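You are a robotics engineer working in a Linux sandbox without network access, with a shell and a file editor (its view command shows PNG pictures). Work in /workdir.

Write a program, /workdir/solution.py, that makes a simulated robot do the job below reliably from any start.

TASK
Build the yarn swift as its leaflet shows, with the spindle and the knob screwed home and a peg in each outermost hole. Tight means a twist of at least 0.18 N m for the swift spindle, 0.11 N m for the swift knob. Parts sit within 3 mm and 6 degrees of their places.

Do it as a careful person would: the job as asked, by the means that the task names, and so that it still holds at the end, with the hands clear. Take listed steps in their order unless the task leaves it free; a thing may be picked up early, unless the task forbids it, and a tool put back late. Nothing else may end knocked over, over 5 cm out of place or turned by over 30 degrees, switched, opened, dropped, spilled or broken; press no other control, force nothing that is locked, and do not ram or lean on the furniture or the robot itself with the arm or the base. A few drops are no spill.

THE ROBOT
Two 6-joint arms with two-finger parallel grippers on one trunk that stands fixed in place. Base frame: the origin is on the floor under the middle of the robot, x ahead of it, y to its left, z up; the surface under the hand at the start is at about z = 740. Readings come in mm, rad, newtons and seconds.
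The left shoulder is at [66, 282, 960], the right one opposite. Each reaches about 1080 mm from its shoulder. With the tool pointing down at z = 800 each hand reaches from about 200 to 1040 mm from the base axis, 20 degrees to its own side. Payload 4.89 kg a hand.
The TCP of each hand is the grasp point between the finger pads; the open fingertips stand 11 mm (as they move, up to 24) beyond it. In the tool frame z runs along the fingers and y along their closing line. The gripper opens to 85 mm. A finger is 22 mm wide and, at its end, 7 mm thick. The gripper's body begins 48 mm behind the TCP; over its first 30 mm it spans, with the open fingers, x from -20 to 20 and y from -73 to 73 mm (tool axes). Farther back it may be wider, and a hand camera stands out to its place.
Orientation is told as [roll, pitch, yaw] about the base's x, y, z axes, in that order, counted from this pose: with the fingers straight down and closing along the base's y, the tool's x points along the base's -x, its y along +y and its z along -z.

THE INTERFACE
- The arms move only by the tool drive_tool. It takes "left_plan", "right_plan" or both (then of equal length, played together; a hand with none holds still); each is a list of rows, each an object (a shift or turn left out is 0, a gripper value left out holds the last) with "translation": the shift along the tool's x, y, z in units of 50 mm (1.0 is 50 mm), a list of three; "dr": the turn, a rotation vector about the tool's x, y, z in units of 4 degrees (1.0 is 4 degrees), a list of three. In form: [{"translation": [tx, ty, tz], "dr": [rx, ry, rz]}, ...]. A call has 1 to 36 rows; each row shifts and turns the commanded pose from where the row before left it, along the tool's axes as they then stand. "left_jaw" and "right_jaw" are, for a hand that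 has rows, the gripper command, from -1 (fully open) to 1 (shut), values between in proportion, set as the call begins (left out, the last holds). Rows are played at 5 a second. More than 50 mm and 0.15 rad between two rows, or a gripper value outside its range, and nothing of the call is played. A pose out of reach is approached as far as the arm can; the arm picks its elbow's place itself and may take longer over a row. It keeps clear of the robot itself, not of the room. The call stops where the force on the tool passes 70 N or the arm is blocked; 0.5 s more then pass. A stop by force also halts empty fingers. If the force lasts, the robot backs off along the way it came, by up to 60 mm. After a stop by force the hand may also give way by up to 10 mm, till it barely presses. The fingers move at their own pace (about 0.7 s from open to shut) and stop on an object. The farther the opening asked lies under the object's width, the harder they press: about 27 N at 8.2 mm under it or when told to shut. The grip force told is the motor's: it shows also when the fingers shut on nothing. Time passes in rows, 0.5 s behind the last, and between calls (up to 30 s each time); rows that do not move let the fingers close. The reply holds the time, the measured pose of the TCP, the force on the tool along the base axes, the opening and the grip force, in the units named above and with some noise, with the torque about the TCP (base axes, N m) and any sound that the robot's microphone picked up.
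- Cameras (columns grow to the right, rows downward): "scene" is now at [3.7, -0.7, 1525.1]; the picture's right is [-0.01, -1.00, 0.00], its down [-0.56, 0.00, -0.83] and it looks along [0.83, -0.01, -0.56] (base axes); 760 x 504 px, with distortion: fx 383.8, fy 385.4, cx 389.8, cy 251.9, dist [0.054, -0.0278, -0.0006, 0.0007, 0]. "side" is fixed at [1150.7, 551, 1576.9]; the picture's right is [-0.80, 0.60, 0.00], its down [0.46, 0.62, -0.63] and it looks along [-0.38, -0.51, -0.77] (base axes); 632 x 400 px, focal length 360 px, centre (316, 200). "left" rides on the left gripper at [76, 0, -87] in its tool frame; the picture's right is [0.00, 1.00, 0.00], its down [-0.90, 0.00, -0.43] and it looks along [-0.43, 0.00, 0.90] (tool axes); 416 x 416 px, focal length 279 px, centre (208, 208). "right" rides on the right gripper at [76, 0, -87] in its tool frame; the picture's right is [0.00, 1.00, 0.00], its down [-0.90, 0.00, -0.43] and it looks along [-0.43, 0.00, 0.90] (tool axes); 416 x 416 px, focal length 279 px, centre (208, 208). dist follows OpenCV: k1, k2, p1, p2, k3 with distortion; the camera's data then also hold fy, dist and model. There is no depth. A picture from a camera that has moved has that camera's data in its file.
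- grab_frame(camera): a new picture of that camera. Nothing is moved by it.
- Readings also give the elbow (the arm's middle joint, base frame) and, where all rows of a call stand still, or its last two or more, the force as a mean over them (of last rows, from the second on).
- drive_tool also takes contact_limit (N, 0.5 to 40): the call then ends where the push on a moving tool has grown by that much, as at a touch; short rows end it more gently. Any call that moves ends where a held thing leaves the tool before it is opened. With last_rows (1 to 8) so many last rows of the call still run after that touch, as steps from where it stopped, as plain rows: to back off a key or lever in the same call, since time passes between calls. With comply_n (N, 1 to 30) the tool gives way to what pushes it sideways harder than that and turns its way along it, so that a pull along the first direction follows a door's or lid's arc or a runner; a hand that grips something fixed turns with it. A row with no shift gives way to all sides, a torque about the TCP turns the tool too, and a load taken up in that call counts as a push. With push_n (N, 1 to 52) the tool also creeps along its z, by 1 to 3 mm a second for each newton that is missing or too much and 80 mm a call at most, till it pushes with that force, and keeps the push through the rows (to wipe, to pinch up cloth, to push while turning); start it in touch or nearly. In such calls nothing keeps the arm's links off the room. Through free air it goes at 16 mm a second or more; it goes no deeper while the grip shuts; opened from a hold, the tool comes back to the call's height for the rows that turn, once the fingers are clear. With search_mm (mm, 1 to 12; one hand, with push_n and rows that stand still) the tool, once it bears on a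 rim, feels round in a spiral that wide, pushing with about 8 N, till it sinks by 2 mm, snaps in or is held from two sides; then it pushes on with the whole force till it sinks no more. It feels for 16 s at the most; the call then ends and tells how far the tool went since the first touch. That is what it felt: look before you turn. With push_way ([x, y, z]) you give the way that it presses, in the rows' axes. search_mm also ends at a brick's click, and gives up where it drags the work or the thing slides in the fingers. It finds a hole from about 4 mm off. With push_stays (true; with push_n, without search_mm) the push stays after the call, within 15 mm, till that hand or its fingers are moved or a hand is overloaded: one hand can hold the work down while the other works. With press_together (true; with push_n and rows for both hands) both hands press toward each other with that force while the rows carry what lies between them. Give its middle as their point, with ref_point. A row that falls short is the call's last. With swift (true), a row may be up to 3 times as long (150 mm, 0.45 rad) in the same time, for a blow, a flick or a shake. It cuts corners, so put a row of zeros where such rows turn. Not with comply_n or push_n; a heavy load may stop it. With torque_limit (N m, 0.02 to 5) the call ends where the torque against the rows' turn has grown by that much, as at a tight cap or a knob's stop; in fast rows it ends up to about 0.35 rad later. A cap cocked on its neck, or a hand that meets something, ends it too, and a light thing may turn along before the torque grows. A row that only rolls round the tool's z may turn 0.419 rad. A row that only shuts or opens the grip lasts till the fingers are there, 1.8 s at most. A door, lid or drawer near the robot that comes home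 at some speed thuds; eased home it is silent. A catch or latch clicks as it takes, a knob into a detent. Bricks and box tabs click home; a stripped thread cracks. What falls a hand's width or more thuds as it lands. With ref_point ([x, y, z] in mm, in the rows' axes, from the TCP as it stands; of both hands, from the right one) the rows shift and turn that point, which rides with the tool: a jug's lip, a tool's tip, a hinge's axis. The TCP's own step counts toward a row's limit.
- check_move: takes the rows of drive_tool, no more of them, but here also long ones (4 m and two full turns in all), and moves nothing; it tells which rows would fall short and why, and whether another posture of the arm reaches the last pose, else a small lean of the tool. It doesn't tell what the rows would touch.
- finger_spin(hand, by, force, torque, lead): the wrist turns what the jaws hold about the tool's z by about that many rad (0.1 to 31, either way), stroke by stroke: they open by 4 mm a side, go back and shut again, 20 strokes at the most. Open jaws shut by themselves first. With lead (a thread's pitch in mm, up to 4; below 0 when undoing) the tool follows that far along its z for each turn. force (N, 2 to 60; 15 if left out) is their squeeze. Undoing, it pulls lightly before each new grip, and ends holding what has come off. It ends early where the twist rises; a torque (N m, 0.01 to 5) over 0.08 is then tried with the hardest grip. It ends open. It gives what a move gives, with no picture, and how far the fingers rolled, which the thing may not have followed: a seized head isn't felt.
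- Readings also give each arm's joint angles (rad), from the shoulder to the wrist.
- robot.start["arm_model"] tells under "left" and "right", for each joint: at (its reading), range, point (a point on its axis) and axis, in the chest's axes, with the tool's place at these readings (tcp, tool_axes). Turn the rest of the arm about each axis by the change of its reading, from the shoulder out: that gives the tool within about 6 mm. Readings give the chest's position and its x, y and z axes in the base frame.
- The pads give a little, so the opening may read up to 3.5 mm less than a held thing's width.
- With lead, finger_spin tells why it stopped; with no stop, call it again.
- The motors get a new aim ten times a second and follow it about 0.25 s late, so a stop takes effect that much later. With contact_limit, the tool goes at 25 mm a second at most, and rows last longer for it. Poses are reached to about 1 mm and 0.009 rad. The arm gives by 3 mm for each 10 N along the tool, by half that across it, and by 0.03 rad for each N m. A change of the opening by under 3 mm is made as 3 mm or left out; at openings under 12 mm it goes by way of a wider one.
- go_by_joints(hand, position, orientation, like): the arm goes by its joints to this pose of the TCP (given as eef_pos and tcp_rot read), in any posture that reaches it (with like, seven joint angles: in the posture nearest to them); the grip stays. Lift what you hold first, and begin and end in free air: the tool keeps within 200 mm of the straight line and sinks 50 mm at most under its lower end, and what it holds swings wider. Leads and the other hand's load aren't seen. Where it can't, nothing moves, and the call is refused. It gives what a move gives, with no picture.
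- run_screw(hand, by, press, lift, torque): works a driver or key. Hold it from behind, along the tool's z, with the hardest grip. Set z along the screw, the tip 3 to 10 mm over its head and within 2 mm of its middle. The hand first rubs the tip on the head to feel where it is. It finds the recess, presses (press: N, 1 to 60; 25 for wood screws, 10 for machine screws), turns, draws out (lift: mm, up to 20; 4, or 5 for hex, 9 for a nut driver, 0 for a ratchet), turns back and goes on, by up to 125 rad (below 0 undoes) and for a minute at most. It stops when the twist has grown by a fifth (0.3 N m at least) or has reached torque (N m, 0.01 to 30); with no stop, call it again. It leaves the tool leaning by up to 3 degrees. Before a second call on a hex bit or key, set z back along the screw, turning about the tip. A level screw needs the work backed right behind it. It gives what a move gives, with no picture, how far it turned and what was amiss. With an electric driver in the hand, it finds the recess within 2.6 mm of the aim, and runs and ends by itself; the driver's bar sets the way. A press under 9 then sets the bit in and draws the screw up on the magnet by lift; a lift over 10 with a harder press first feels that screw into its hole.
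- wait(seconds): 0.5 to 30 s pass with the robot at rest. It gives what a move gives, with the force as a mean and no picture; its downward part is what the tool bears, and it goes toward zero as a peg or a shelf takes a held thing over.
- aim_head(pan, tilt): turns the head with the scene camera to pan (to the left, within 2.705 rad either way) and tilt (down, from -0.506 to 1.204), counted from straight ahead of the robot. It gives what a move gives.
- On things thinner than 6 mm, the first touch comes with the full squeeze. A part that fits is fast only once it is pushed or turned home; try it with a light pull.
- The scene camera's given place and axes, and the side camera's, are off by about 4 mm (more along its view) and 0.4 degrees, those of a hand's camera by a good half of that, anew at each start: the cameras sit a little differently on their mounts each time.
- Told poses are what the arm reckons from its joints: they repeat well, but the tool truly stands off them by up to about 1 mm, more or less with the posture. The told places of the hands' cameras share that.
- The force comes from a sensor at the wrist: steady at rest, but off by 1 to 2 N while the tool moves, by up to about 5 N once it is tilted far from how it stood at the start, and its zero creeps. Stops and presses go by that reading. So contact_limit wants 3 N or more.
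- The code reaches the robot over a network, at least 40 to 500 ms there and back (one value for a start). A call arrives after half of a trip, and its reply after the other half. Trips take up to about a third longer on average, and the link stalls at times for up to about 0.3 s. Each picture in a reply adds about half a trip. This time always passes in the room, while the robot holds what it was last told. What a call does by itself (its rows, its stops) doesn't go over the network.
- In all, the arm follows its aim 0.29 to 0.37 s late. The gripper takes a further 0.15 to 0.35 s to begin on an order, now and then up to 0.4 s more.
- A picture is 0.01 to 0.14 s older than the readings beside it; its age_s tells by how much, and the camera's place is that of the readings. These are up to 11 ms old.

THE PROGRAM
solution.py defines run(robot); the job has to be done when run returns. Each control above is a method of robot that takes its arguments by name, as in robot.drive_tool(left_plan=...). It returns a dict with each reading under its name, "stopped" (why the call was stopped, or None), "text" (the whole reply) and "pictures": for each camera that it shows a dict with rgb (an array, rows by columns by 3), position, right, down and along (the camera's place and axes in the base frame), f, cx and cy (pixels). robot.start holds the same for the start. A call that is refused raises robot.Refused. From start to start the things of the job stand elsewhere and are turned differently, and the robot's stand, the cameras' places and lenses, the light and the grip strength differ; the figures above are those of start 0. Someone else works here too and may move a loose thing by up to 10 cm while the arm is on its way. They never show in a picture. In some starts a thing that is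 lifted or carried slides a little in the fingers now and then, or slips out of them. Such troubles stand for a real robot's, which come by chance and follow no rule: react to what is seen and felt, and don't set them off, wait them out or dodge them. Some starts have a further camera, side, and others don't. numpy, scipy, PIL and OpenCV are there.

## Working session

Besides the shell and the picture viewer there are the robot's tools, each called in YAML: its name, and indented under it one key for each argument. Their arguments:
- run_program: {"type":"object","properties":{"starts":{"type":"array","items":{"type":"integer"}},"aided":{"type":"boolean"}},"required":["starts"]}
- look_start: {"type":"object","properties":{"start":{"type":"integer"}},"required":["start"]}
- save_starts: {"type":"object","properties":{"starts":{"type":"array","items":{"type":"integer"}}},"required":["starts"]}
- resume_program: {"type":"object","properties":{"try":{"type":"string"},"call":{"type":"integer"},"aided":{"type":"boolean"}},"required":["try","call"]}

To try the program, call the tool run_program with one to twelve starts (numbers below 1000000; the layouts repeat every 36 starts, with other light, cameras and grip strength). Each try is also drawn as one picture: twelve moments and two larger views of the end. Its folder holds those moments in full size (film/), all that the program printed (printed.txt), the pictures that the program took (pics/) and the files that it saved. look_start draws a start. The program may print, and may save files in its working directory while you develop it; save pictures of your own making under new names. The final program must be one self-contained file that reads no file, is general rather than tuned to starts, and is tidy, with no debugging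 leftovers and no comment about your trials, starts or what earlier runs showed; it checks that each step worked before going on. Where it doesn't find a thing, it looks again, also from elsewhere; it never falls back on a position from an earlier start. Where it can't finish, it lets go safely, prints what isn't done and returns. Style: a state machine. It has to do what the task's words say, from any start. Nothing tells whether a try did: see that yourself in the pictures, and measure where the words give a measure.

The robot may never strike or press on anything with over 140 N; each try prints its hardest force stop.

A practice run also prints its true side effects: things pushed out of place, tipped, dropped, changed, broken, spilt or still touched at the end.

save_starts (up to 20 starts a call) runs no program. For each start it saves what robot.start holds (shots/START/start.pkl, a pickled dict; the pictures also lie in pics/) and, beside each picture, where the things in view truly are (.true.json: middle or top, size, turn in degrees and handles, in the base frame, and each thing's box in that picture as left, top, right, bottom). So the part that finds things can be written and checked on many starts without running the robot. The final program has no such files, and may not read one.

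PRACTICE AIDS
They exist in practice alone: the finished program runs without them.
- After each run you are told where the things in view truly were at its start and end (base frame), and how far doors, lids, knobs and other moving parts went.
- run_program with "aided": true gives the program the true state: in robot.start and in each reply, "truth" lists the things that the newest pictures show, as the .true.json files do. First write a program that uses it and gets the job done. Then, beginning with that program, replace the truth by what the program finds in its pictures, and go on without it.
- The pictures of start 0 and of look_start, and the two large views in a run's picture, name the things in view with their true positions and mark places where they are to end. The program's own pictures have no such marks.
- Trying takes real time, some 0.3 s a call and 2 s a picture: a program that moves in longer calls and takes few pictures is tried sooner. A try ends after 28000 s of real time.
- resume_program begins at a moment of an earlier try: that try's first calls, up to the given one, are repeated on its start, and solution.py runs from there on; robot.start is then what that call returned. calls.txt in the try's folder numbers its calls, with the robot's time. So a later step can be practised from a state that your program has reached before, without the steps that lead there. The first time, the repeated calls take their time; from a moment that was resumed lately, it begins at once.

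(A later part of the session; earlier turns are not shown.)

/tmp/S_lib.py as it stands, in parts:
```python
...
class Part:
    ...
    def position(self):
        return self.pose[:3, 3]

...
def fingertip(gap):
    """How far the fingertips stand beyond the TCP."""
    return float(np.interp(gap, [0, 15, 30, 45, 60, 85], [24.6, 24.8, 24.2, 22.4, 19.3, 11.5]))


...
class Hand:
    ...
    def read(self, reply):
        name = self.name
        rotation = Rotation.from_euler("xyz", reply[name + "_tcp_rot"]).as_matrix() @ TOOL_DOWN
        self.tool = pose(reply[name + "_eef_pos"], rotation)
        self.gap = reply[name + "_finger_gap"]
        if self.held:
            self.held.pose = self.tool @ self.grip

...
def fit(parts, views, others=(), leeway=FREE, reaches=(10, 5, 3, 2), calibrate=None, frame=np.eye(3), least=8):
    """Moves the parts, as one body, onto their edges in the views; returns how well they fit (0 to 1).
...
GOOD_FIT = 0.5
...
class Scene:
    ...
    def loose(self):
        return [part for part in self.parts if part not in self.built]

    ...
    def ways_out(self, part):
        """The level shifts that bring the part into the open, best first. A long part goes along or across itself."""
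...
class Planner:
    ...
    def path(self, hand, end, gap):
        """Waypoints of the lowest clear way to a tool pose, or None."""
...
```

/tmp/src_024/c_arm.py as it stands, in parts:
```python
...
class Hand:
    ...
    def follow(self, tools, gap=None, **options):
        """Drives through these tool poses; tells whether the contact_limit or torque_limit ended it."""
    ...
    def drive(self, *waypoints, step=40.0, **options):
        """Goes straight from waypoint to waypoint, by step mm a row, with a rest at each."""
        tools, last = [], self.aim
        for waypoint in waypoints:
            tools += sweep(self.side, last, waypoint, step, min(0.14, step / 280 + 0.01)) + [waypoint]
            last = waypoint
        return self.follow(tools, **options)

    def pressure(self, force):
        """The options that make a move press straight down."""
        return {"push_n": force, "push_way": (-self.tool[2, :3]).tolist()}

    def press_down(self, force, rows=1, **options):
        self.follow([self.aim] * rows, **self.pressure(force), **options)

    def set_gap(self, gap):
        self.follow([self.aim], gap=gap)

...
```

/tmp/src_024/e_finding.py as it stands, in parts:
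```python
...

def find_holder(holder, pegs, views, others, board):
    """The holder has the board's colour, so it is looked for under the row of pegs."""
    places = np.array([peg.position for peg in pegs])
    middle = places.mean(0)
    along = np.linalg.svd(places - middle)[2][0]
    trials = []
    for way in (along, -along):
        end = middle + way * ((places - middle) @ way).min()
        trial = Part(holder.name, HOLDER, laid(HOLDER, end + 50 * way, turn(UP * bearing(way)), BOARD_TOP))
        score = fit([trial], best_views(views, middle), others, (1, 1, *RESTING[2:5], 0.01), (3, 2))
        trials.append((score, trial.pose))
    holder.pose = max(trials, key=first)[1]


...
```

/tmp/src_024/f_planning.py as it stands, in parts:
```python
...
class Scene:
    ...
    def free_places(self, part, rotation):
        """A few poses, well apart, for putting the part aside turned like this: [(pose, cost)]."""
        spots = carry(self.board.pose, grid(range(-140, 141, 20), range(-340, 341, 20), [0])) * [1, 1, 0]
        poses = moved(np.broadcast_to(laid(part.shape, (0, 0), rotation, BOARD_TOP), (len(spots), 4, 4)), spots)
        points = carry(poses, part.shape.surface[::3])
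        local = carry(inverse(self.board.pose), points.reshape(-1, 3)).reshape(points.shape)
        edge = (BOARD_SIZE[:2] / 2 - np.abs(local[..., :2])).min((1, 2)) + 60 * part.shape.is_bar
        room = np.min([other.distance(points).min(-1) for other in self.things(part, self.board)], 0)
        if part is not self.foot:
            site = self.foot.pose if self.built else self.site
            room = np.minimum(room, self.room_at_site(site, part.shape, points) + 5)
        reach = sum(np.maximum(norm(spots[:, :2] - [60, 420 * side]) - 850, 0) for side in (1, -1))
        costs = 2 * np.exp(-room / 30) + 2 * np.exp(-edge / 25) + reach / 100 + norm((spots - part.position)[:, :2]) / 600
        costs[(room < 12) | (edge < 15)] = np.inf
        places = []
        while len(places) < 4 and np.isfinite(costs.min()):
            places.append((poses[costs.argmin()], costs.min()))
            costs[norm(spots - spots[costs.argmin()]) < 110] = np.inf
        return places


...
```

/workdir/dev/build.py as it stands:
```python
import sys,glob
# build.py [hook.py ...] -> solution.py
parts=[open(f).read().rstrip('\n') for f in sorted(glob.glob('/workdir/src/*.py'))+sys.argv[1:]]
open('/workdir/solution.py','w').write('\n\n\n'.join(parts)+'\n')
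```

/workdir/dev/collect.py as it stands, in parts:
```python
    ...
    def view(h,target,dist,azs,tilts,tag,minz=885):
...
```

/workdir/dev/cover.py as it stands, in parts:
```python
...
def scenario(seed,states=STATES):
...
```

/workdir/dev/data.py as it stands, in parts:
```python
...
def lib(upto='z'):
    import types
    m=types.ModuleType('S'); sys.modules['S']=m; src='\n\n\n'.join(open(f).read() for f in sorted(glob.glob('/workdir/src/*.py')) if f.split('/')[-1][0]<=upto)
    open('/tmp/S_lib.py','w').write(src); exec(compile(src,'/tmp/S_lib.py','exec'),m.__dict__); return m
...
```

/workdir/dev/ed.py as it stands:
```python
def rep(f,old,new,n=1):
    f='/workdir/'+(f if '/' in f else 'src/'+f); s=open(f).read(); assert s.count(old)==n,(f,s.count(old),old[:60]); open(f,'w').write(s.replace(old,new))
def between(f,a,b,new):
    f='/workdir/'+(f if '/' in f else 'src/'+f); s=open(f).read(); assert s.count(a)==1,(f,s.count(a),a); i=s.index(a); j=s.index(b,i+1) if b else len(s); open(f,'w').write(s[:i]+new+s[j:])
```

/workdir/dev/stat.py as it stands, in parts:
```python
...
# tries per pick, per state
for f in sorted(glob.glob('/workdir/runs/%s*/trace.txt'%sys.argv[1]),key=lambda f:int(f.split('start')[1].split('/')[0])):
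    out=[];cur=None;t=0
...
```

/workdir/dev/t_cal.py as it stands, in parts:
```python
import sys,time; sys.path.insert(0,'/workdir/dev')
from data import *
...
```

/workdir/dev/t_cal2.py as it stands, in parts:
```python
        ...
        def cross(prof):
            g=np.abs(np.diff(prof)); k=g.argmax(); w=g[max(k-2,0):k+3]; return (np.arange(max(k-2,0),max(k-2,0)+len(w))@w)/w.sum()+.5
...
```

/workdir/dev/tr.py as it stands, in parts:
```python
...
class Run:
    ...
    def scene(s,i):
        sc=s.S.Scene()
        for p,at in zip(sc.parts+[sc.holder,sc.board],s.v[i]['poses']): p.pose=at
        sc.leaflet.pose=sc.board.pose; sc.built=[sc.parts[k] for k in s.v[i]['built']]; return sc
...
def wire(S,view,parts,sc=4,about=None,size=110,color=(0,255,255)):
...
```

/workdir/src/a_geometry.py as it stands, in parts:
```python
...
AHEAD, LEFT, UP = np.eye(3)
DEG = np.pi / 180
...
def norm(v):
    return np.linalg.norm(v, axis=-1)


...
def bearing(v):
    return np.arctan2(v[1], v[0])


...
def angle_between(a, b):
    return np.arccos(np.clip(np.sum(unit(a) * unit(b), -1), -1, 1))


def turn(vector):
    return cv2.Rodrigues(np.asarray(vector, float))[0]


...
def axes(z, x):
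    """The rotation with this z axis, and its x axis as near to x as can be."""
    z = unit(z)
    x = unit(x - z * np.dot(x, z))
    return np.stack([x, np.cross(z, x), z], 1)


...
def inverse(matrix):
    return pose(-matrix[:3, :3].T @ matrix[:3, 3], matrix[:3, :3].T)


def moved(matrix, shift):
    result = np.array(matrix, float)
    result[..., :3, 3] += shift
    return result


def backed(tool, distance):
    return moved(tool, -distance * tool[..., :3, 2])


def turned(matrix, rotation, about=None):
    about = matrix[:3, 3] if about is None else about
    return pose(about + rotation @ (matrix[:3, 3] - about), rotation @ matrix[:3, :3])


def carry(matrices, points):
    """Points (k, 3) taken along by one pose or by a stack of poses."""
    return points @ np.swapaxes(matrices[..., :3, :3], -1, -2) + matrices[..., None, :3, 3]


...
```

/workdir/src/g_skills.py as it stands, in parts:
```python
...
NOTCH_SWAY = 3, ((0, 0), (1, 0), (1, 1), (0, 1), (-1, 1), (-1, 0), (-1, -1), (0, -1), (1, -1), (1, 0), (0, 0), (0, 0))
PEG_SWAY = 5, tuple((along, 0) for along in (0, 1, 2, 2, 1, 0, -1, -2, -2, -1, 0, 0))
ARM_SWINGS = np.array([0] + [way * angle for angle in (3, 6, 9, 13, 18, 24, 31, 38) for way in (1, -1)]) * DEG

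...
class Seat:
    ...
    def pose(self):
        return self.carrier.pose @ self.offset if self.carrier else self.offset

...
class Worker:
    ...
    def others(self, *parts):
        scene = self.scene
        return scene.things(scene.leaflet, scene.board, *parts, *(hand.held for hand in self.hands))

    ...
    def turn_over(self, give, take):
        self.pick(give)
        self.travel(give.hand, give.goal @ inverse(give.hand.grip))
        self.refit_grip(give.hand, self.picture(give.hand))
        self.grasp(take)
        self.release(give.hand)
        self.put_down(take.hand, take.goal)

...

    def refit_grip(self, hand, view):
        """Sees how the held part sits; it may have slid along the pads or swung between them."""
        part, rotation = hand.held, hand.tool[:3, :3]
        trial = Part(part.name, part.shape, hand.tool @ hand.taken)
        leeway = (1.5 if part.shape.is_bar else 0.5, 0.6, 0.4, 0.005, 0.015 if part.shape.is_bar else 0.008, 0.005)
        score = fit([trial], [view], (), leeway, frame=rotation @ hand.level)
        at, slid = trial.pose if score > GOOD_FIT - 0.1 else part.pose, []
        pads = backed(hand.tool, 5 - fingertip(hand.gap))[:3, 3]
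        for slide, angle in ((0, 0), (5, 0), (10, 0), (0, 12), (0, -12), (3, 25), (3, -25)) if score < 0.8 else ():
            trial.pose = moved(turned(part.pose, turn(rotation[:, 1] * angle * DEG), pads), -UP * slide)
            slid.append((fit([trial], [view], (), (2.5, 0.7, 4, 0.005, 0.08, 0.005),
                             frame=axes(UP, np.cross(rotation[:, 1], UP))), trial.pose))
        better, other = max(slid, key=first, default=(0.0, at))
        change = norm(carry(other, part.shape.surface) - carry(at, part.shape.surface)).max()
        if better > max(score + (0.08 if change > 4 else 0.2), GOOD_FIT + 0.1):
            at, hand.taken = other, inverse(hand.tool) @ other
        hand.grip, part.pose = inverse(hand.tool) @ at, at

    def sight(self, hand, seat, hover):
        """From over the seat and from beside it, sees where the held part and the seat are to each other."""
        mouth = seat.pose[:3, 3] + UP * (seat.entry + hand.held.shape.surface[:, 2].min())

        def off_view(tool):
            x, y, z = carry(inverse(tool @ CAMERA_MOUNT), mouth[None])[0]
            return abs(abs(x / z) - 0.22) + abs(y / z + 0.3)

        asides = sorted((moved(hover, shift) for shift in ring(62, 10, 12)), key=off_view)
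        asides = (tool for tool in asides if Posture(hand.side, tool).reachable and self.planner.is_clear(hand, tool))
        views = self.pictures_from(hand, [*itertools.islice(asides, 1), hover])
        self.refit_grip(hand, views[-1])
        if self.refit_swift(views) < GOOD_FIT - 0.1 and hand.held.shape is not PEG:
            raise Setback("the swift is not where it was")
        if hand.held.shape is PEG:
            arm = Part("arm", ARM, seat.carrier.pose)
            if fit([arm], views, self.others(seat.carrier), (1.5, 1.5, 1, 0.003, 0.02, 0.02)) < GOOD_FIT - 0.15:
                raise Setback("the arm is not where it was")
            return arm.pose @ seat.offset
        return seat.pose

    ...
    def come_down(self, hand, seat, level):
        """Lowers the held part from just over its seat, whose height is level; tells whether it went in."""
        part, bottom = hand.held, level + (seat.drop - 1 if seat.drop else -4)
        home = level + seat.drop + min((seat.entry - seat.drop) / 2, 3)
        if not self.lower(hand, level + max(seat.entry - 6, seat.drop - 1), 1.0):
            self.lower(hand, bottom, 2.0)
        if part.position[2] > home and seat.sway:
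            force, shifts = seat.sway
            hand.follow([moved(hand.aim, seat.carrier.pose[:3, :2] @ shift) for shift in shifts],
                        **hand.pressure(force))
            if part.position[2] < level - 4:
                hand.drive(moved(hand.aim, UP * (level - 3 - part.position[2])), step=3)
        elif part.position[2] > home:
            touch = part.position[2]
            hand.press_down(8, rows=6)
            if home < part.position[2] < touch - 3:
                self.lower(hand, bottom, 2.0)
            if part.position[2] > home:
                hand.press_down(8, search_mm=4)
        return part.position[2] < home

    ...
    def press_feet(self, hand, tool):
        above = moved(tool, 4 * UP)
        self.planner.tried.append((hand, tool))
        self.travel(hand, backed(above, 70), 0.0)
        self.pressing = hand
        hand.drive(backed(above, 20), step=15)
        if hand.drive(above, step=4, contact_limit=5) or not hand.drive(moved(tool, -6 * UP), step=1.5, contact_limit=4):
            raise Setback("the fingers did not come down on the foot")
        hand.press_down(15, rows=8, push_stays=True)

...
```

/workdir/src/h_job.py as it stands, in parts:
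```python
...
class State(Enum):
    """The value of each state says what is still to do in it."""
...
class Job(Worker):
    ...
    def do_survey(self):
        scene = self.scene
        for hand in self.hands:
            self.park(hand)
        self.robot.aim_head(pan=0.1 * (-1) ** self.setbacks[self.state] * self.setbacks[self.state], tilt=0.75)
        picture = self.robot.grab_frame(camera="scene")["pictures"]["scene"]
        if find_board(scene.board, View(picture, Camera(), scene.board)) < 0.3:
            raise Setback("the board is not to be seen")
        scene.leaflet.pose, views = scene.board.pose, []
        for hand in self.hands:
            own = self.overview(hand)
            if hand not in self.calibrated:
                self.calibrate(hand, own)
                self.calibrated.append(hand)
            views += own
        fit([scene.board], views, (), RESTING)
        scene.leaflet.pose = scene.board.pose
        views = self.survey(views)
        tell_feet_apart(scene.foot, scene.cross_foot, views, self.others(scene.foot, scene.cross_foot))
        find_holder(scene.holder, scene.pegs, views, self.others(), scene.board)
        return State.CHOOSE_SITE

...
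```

```bash
cd /workdir/dev; export OMP_NUM_THREADS=1 OPENBLAS_NUM_THREADS=1; cp ../src/g_skills.py /tmp/g_old.py; python - <<'E'
from ed import *
between('g_skills.py','    def refit_grip(self','    def sight(self','''    def refit_grip(self, hand, view):
        """Sees how the held part sits; it may have slid along the pads or swung between them."""
        part, believed, closing = hand.held, hand.held.pose, hand.tool[:3, 1]

        def fitted(guess, leeway, frame):
            part.pose = guess
            return fit([part], [view], (), leeway, frame=frame), part.pose

        leeway = (1.5, 0.6, 0.4, 0.005, 0.015, 0.005) if part.shape.is_bar else (0.5, 0.6, 0.4, 0.005, 0.008, 0.005)
        score, at = fitted(hand.tool @ hand.taken, leeway, hand.tool[:3, :3] @ hand.level)
        at = at if score > GOOD_FIT - 0.1 else believed
        pads = backed(hand.tool, 5 - fingertip(hand.gap))[:3, 3]
        slid = [fitted(moved(turned(believed, turn(closing * angle * DEG), pads), -UP * slide),
                       (2.5, 0.7, 4, 0.005, 0.08, 0.005), axes(UP, np.cross(closing, UP)))
                for slide, angle in (SLIDES if score < 0.8 else ())]
        better, other = max(slid, key=first, default=(0.0, at))
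        change = norm(carry(other, part.shape.surface) - carry(at, part.shape.surface)).max()
        if better > max(score + (0.08 if change > 4 else 0.2), GOOD_FIT + 0.1):
            at, hand.taken = other, inverse(hand.tool) @ other
        hand.grip, part.pose = inverse(hand.tool) @ at, at

''')
rep('g_skills.py','ARM_SWINGS =','SLIDES = (0, 0), (5, 0), (10, 0), (0, 12), (0, -12), (3, 25), (3, -25)  # in the fingers: mm down, degrees round\nARM_SWINGS =')
E
cat > t_grip.py <<'E'
import sys,glob,re; sys.path.insert(0,'/workdir/dev')
import data,tr,numpy as np,cv2,collections
S=data.lib(); np.set_printoptions(precision=1,suppress=True)
old=open('/tmp/g_old.py').read(); i=old.index('    def refit_grip(self'); j=old.index('    def sight(self')
import textwrap; ns=dict(vars(S)); exec(textwrap.dedent(old[i:j]),ns); OLD=ns['refit_grip']
R=collections.defaultdict(list)
for d in sorted(glob.glob('/workdir/runs/02[24]_*')):
    r=tr.Run(S,d.split('/')[-1])
    for i in [int(m)-1 for m in re.findall(r' v(\d+) t\d+ cpu\d+\]\s+grip change',open(d+'/trace.txt').read())]:
        k=i
        while r.v[k]['held'] is not None and r.v[k]['cam']==r.v[i]['cam']: k-=1
        out=[]
        for f in (OLD,S.Worker.refit_grip):
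            sc=r.scene(i); v=r.view(i,sc); h=v.hand; part=h.held; h.taken=h.grip=S.inverse(h.tool)@part.pose; t0=h.taken
            tk=r.v[k]['tool']; h.level=S.axes(tk[2,:3],np.cross(S.LEFT,tk[2,:3]))
            c=[t for t in r.v[i]['truth'] if t['name'].split()[-1]==part.name.split()[-1]]
            if not c: break
            t=min(c,key=lambda t:S.norm(np.array(t['centre'])-part.position)); f(None,h,v)
            out.append((np.array(t['centre'])-part.position,S.angle_between(part.axis,S.UP)/S.DEG-t['tilt'],h.taken is not t0))
        if len(out)<2: continue
        R[part.name].append([S.norm(o[0][:2]) for o in out]+[abs(o[0][2]) for o in out]+[abs(o[1]) for o in out])
        if out[0][2] or out[1][2] or S.norm(out[1][0])>3.5: print(d[-11:],i,part.name,*[f'{o[0]} {o[1]:.0f} {"slid" if o[2] else ""} |' for o in out],flush=True)
for k,v in R.items(): print(k,len(v),np.mean(v,0).round(2).tolist())
E
time python t_grip.py
```

```text
/022_start1 33 cross foot [  1.6  -0.5 -39.6] 180  | [  1.6  -0.5 -39.6] 180  |
/022_start1 111 peg [-0.1 -0.3 -0.3] 0  | [-1.2 -1.1  5.6] 4 slid |
022_start15 74 arm [  0.1   7.6 -11.2] 4  | [ 0.2  0.  -1.5] 0 slid |
022_start15 76 arm [ 9.9 -6.  -6.3] 5  | [ 9.9 -6.  -6.3] 5  |
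022_start17 89 peg [ 2.1  2.  -2.6] -2  | [ 2.1  2.  -2.6] -2  |
022_start17 103 peg [ 0.7  1.7 -0.2] 0  | [1.2 2.3 5.2] 5 slid |
022_start19 53 spindle [-0.1  0.7 -0.2] 0  | [1.4 3.7 6.8] 1 slid |
022_start19 78 arm [ 0.4  0.7 -1.3] -0 slid | [ 0.3  0.7 -1.1] -0 slid |
022_start23 52 washer [ 1.3 -0.4  3.6] 17 slid | [ 1.7 -0.9 -0.1] 0  |
022_start23 99 peg [0.3 0.1 0.2] 0  | [0.4 0.2 7.4] 5 slid |
022_start27 55 washer [ 2.5 -1.2  0.1] 0  | [ 0.3 -0.8  3. ] 1 slid |
022_start27 69 arm [ 1.4 -1.1 -0.9] 1 slid | [ 1.3 -0.5 -0.1] 1 slid |
/024_start0 49 washer [0.4 1.  0.3] 1 slid | [0.2 0.7 0.5] 1 slid |
/024_start0 51 washer [ 0.7  0.7 -0.5] 1 slid | [0.2 0.8 0.3] 0 slid |
/024_start0 52 washer [-1.3  1.5  2.5] -1 slid | [0.  0.9 0.5] 0 slid |
024_start13 119 peg [-0.6  0.6  0.2] 0  | [-1.1  0.7  6.9] 4 slid |
024_start14 47 spindle [ 0.1  0.5 -0. ] 0  | [ 0.6  3.6 -1. ] 4 slid |
/024_start2 68 washer [-0.3  0.   0. ] 1 slid | [-0.2 -0.1  0.1] 0  |
024_start29 134 peg [ 0.8  1.2 -0.1] 0  | [0.8 1.3 5.9] 4 slid |
/024_start3 35 spindle [0.  1.  0.5] 7 slid | [ 0.   0.8 -0.6] -0  |
/024_start3 94 peg [-0.1  0.6  0.1] 0  | [1.5 1.7 5.3] 5 slid |
/024_start3 101 peg [ 0.3  0.4 -0.4] 1  | [-2.3 -0.5  2.1] 3 slid |
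/024_start6 41 spindle [-7.9 -7.3  2.9] 13 slid | [-1.1  1.1  0.7] 0  |
/024_start6 148 peg [ 1.3  0.9 -3. ] 1  | [-3.5  1.8  0.7] 3 slid |
/024_start6 150 peg [ 1.6 -0.1 -3.4] 1  | [-3.3  0.8  2. ] 0 slid |
/024_start6 152 peg [ 2.1 -0.2 -3.3] -1  | [-0.8  0.3  2.5] 3 slid |
/024_start6 154 peg [ 2.3 -0.2 -3.3] 0  | [0.5 0.1 1.9] 5 slid |
/024_start6 156 peg [ 1.8  0.5 -3.2] -1  | [-0.8  1.   2.5] 3 slid |
/024_start8 143 peg [-0.7  0.2  0.3] 0  | [-0.6  0.3  5.9] 3 slid |
knob 31 [1.01, 1.04, 0.38, 0.37, 0.39, 0.38]
swift foot 24 [1.63, 1.63, 0.34, 0.34, 0.29, 0.29]
cross foot 27 [0.94, 0.95, 1.77, 1.77, 6.89, 6.89]
spindle 34 [1.33, 1.26, 0.6, 0.74, 0.87, 0.45]
washer 48 [1.15, 1.08, 0.48, 0.43, 0.78, 0.36]
arm 55 [1.77, 1.61, 0.71, 0.51, 0.47, 0.4]
peg 108 [0.93, 1.02, 0.57, 0.91, 0.32, 0.75]
real	0m33.984s
user	0m33.187s
sys	0m0.544s
```

```bash
cd /workdir/dev; export OMP_NUM_THREADS=1 OPENBLAS_NUM_THREADS=1; cat > /tmp/t2.py <<'E'
import sys; sys.path.insert(0,'/workdir/dev')
import data,tr,numpy as np,cv2
S=data.lib(); np.set_printoptions(precision=1,suppress=True)
F=S.fit; L=[]
def fit(*a,**k):
    s=F(*a,**k); L.append((s,a[0][0].pose)); return s
S.fit=fit; ims=[]
for n,i in (('022_start1',111),('022_start17',103),('022_start19',53),('022_start23',99),('024_start13',119),('024_start14',47),('024_start3',101),('024_start6',148),('022_start27',55),('022_start15',74),('022_start15',76),('022_start19',78),('022_start27',69),('024_start0',49)):
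    r=tr.Run(S,n); k=i
    while r.v[k]['held'] is not None and r.v[k]['cam']==r.v[i]['cam']: k-=1
    sc=r.scene(i); v=r.view(i,sc); h=v.hand; part=h.held; h.taken=h.grip=S.inverse(h.tool)@part.pose
    tk=r.v[k]['tool']; h.level=S.axes(tk[2,:3],np.cross(S.LEFT,tk[2,:3])); L.clear(); S.Worker.refit_grip(None,h,v)
    print(n,i,part.name,' '.join('%.2f'%s for s,_ in L))
    a=tr.wire(S,v,[S.Part('',part.shape,L[0][1])],1,None); b=tr.wire(S,v,[part],1,None)
    if len(ims)<8: ims.append(np.vstack([tr.wire(S,v,[S.Part('',part.shape,p)],1,None)[130:,110:306] for p in (L[0][1],part.pose)]))
cv2.imwrite('/workdir/view/m.png',np.hstack(ims)[...,::-1])
E
python /tmp/t2.py
```

```text
022_start1 111 peg 0.69 0.72 0.81 0.81 0.72 0.75 0.28 0.72
022_start17 103 peg 0.74 0.79 0.80 0.77 0.76 0.84 0.58 0.60
022_start19 53 spindle 0.60 0.62 0.66 0.69 0.27 0.17 0.12 0.21
022_start23 99 peg 0.74 0.74 0.82 0.80 0.76 0.82 0.71 0.59
024_start13 119 peg 0.68 0.69 0.76 0.71 0.68 0.73 0.47 0.62
024_start14 47 spindle 0.48 0.60 0.56 0.40 0.43 0.23 0.03 0.13
024_start3 101 peg 0.54 0.62 0.52 0.54 0.23 0.57 0.29 0.32
024_start6 148 peg 0.63 0.62 0.75 0.75 0.64 0.75 0.83 0.71
022_start27 55 washer 0.72 0.81 0.49 0.83 0.81 0.81 0.80 0.77
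022_start15 74 arm 0.08 0.40 0.75 0.80 0.07 0.02 0.04 0.03
022_start15 76 arm 0.15 0.16 0.09 0.08 0.10 0.02 0.13 0.02
022_start19 78 arm 0.69 0.88 0.71 0.60 0.79 0.79 0.49 0.85
022_start27 69 arm 0.55 0.82 0.76 0.63 0.77 0.82 0.15 0.73
024_start0 49 washer 0.44 0.88 0.48 0.43 0.88 0.87 0.86 0.22
```

View /workdir/view/m.png

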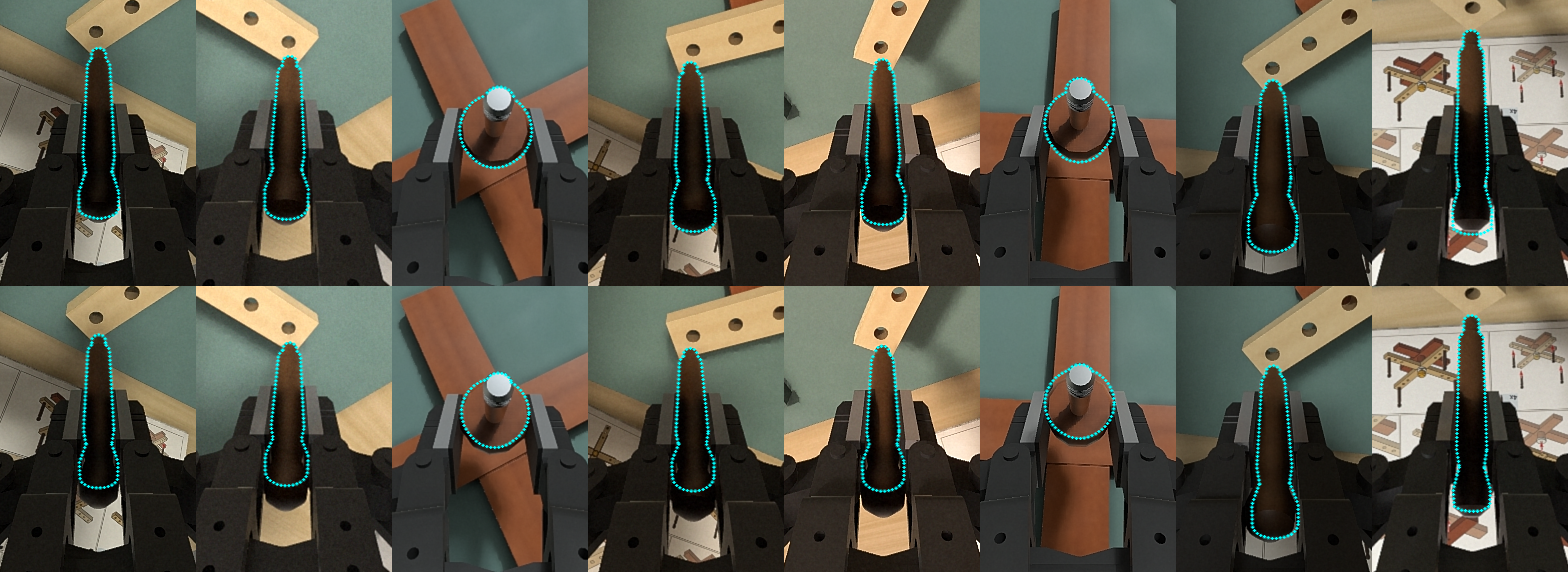

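```bash
cd /workdir/dev; export OMP_NUM_THREADS=1 OPENBLAS_NUM_THREADS=1; python - <<'E'
from ed import *
rep('g_skills.py','''        change = norm(carry(other, part.shape.surface) - carry(at, part.shape.surface)).max()
        if better > max(score + (0.08 if change > 4 else 0.2), GOOD_FIT + 0.1):
''','''        if better > max(score + 0.16, GOOD_FIT + 0.1):
''')
E
python t_grip.py; cat > /tmp/t3.py <<'E'
import sys; sys.path.insert(0,'/workdir/dev')
from cover import *
j,part,txt=scenario(75); sc=j.scene; print(txt,_ if 0 else '', sc.foot.position, bearing(sc.foot.pose[:3,0])/DEG, [ (p.name,p.position.round()) for p in sc.loose()])
print('local',carry(inverse(sc.foot.pose),part.position[None]))
print('ways',[w.round() for w in sc.ways_out(part)][:5])
E
python /tmp/t3.py
```

```text
/022_start1 33 cross foot [  1.6  -0.5 -39.6] 180  | [  1.6  -0.5 -39.6] 180  |
022_start15 74 arm [  0.1   7.6 -11.2] 4  | [ 0.2  0.  -1.5] 0 slid |
022_start15 76 arm [ 9.9 -6.  -6.3] 5  | [ 9.9 -6.  -6.3] 5  |
022_start15 88 arm [ 0.9  1.2 -1.3] 0  | [ 0.4 -0.  -1.1] -0 slid |
022_start17 89 peg [ 2.1  2.  -2.6] -2  | [ 2.1  2.  -2.6] -2  |
022_start19 78 arm [ 0.4  0.7 -1.3] -0 slid | [ 0.3  0.7 -1.1] -0 slid |
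022_start23 52 washer [ 1.3 -0.4  3.6] 17 slid | [ 1.7 -0.9 -0.1] 0  |
022_start27 69 arm [ 1.4 -1.1 -0.9] 1 slid | [ 1.3 -0.5 -0.1] 1 slid |
/024_start0 49 washer [0.4 1.  0.3] 1 slid | [0.2 0.7 0.5] 1 slid |
/024_start0 51 washer [ 0.7  0.7 -0.5] 1 slid | [0.2 0.8 0.3] 0 slid |
/024_start0 52 washer [-1.3  1.5  2.5] -1 slid | [0.  0.9 0.5] 0 slid |
/024_start2 68 washer [-0.3  0.   0. ] 1 slid | [-0.2 -0.1  0.1] 0  |
/024_start3 35 spindle [0.  1.  0.5] 7 slid | [ 0.   0.8 -0.6] -0  |
/024_start6 41 spindle [-7.9 -7.3  2.9] 13 slid | [-1.1  1.1  0.7] 0  |
/024_start6 148 peg [ 1.3  0.9 -3. ] 1  | [-3.5  1.8  0.7] 3 slid |
/024_start6 150 peg [ 1.6 -0.1 -3.4] 1  | [-3.3  0.8  2. ] 0 slid |
/024_start6 152 peg [ 2.1 -0.2 -3.3] -1  | [-0.8  0.3  2.5] 3 slid |
/024_start6 154 peg [ 2.3 -0.2 -3.3] 0  | [0.5 0.1 1.9] 5 slid |
/024_start6 156 peg [ 1.8  0.5 -3.2] -1  | [ 1.8  0.6 -3.2] -1  |
knob 31 [1.01, 1.04, 0.38, 0.37, 0.39, 0.38]
swift foot 24 [1.63, 1.63, 0.34, 0.34, 0.29, 0.29]
cross foot 27 [0.94, 0.95, 1.77, 1.77, 6.89, 6.89]
spindle 34 [1.33, 1.1, 0.6, 0.52, 0.87, 0.31]
washer 48 [1.15, 1.12, 0.48, 0.37, 0.78, 0.35]
arm 55 [1.77, 1.6, 0.71, 0.51, 0.47, 0.4]
peg 108 [0.93, 0.97, 0.57, 0.53, 0.32, 0.44]
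75 16 UPPER_WASHER slip washer [847. 215. 753.] t0 y0  [776.3 220.5 758. ] 45.21581812044742 [('peg', array([ 784., -185.,  806.])), ('peg', array([ 834., -186.,  807.])), ('peg', array([ 884., -186.,  807.])), ('peg', array([ 934., -187.,  807.])), ('washer', array([847., 215., 753.])), ('knob', array([812.,  25., 760.]))]
local [[ 45.6 -53.9  -5. ]]
ways [array([28., 11.,  0.]), array([55., 23.,  0.]), array([30.,  0.,  0.]), array([60.,  0.,  0.]), array([21., 21.,  0.])]
```

```bash
cd /workdir; python dev/build.py; awk 'length>120{print FILENAME": "FNR": "length}' src/*.py; python -m pyflakes solution.py 2>&1 | head; python - <<'E'
import ast,re,collections
s=open('solution.py').read(); t=ast.parse(s)
names=set()
for n in ast.walk(t):
    if isinstance(n,(ast.FunctionDef,ast.ClassDef)): names.add(n.name)
for n in t.body:
    if isinstance(n,ast.Assign):
        for x in ast.walk(n.targets[0]):
            if isinstance(x,ast.Name): names.add(x.id)
for n in ast.walk(t):
    if isinstance(n,ast.Attribute) and isinstance(n.ctx,ast.Store): names.add(n.attr)
for n in sorted(names):
    if len(re.findall(r'\b'+n+r'\b',s))<2 and not n.startswith('do_'): print('unused',n)
for f in ast.walk(t):
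    if isinstance(f,ast.FunctionDef):
        st={x.id for x in ast.walk(f) if isinstance(x,ast.Name) and isinstance(x.ctx,ast.Store)}|{a.arg for a in f.args.args}
        ld={x.id for x in ast.walk(f) if isinstance(x,ast.Name) and isinstance(x.ctx,ast.Load)}
        if st-ld-{'_','self'}: print(f.name,st-ld-{'_','self'})
E
wc solution.py
```

```text
src/f_planning.py: 104: 122
src/g_skills.py: 439: 121
python3.13: No module named pyflakes
find_holder {'board'}
  2405  14817 121697 solution.py
```

```bash
cd /workdir/dev; export OMP_NUM_THREADS=1 OPENBLAS_NUM_THREADS=1; python - <<'E'
from ed import *
rep('f_planning.py','''        costs = 2 * np.exp(-room / 30) + 2 * np.exp(-edge / 25) + reach / 100 + norm((spots - part.position)[:, :2]) / 600
''','''        way = norm((spots - part.position)[:, :2])
        costs = 2 * np.exp(-room / 30) + 2 * np.exp(-edge / 25) + reach / 100 + way / 600
''')
rep('g_skills.py','''        if hand.drive(above, step=4, contact_limit=5) or not hand.drive(moved(tool, -6 * UP), step=1.5, contact_limit=4):
''','''        too_early = hand.drive(above, step=4, contact_limit=5)
        if too_early or not hand.drive(moved(tool, -6 * UP), step=1.5, contact_limit=4):
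''')
rep('e_finding.py','def find_holder(holder, pegs, views, others, board):','def find_holder(holder, pegs, views, others):')
rep('h_job.py','views, self.others(), scene.board)\n        return State.CHOOSE','views, self.others())\n        return State.CHOOSE')
rep('g_skills.py','''        hand.press_down(15, rows=8, push_stays=True)''','''        hand.press_down(15, [np.zeros(3)] * 8, push_stays=True)''')
rep('g_skills.py','''            hand.follow([moved(hand.aim, seat.carrier.pose[:3, :2] @ shift) for shift in shifts],
                        **hand.pressure(force))
''','''            hand.press_down(force, shifts @ seat.carrier.pose[:3, :2].T)
''')
rep('g_skills.py','hand.press_down(8, rows=6)','hand.press_down(8, np.zeros((6, 3)))')
rep('g_skills.py','[np.zeros(3)] * 8','np.zeros((8, 3))')
rep('g_skills.py','hand.press_down(8, search_mm=4)','hand.press_down(8, np.zeros((1, 3)), search_mm=4)')
between('c_arm.py','    def pressure(self','    def set_gap(self','''    def press_down(self, force, shifts, **options):
        """Presses straight down for one row at each of these shifts from the present pose."""
        self.follow([moved(self.aim, shift) for shift in shifts], push_n=force, push_way=(-self.tool[2, :3]).tolist(),
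                    **options)

''')
E
cd ..; grep -n "find_holder" dev/*.py; python dev/build.py dev/trace.py; awk 'length>120{print FILENAME": "FNR": "length}' src/*.py; cd dev; timeout 500 python cover.py 100 3; python -c "
import data,numpy as np; S=data.lib(); print((S.NOTCH_SWAY[1] @ np.eye(4)[:3,:2].T)[:3], (S.PEG_SWAY[1] @ np.eye(4)[:3,:2].T).shape)"; rm -rf /tmp/src_026; cp -r ../src /tmp/src_026; (nohup python cover.py 103 80 > /tmp/cover_103.txt 2>&1 &)
```

```text
dev/t_find.py:24:        if i==7: S.find_holder(holder,parts[4:8],sv,allp,board)
ok   100 23 KNOB slip knob [813. -88. 762.] t180 y-43 | Rkn9 Rkn4 Rkn0 69s
ok   101 29 LOWER_ARM slip arm [755. 381. 757.] t0 y-178 | Lar2 0s
ok   102 12 LOWER_ARM slip arm [828. 341. 764.] t90 y20 | Lar3 Lar1 2s
[[0. 0. 0.]
 [1. 0. 0.]
 [1. 1. 0.]] (12, 3)
```

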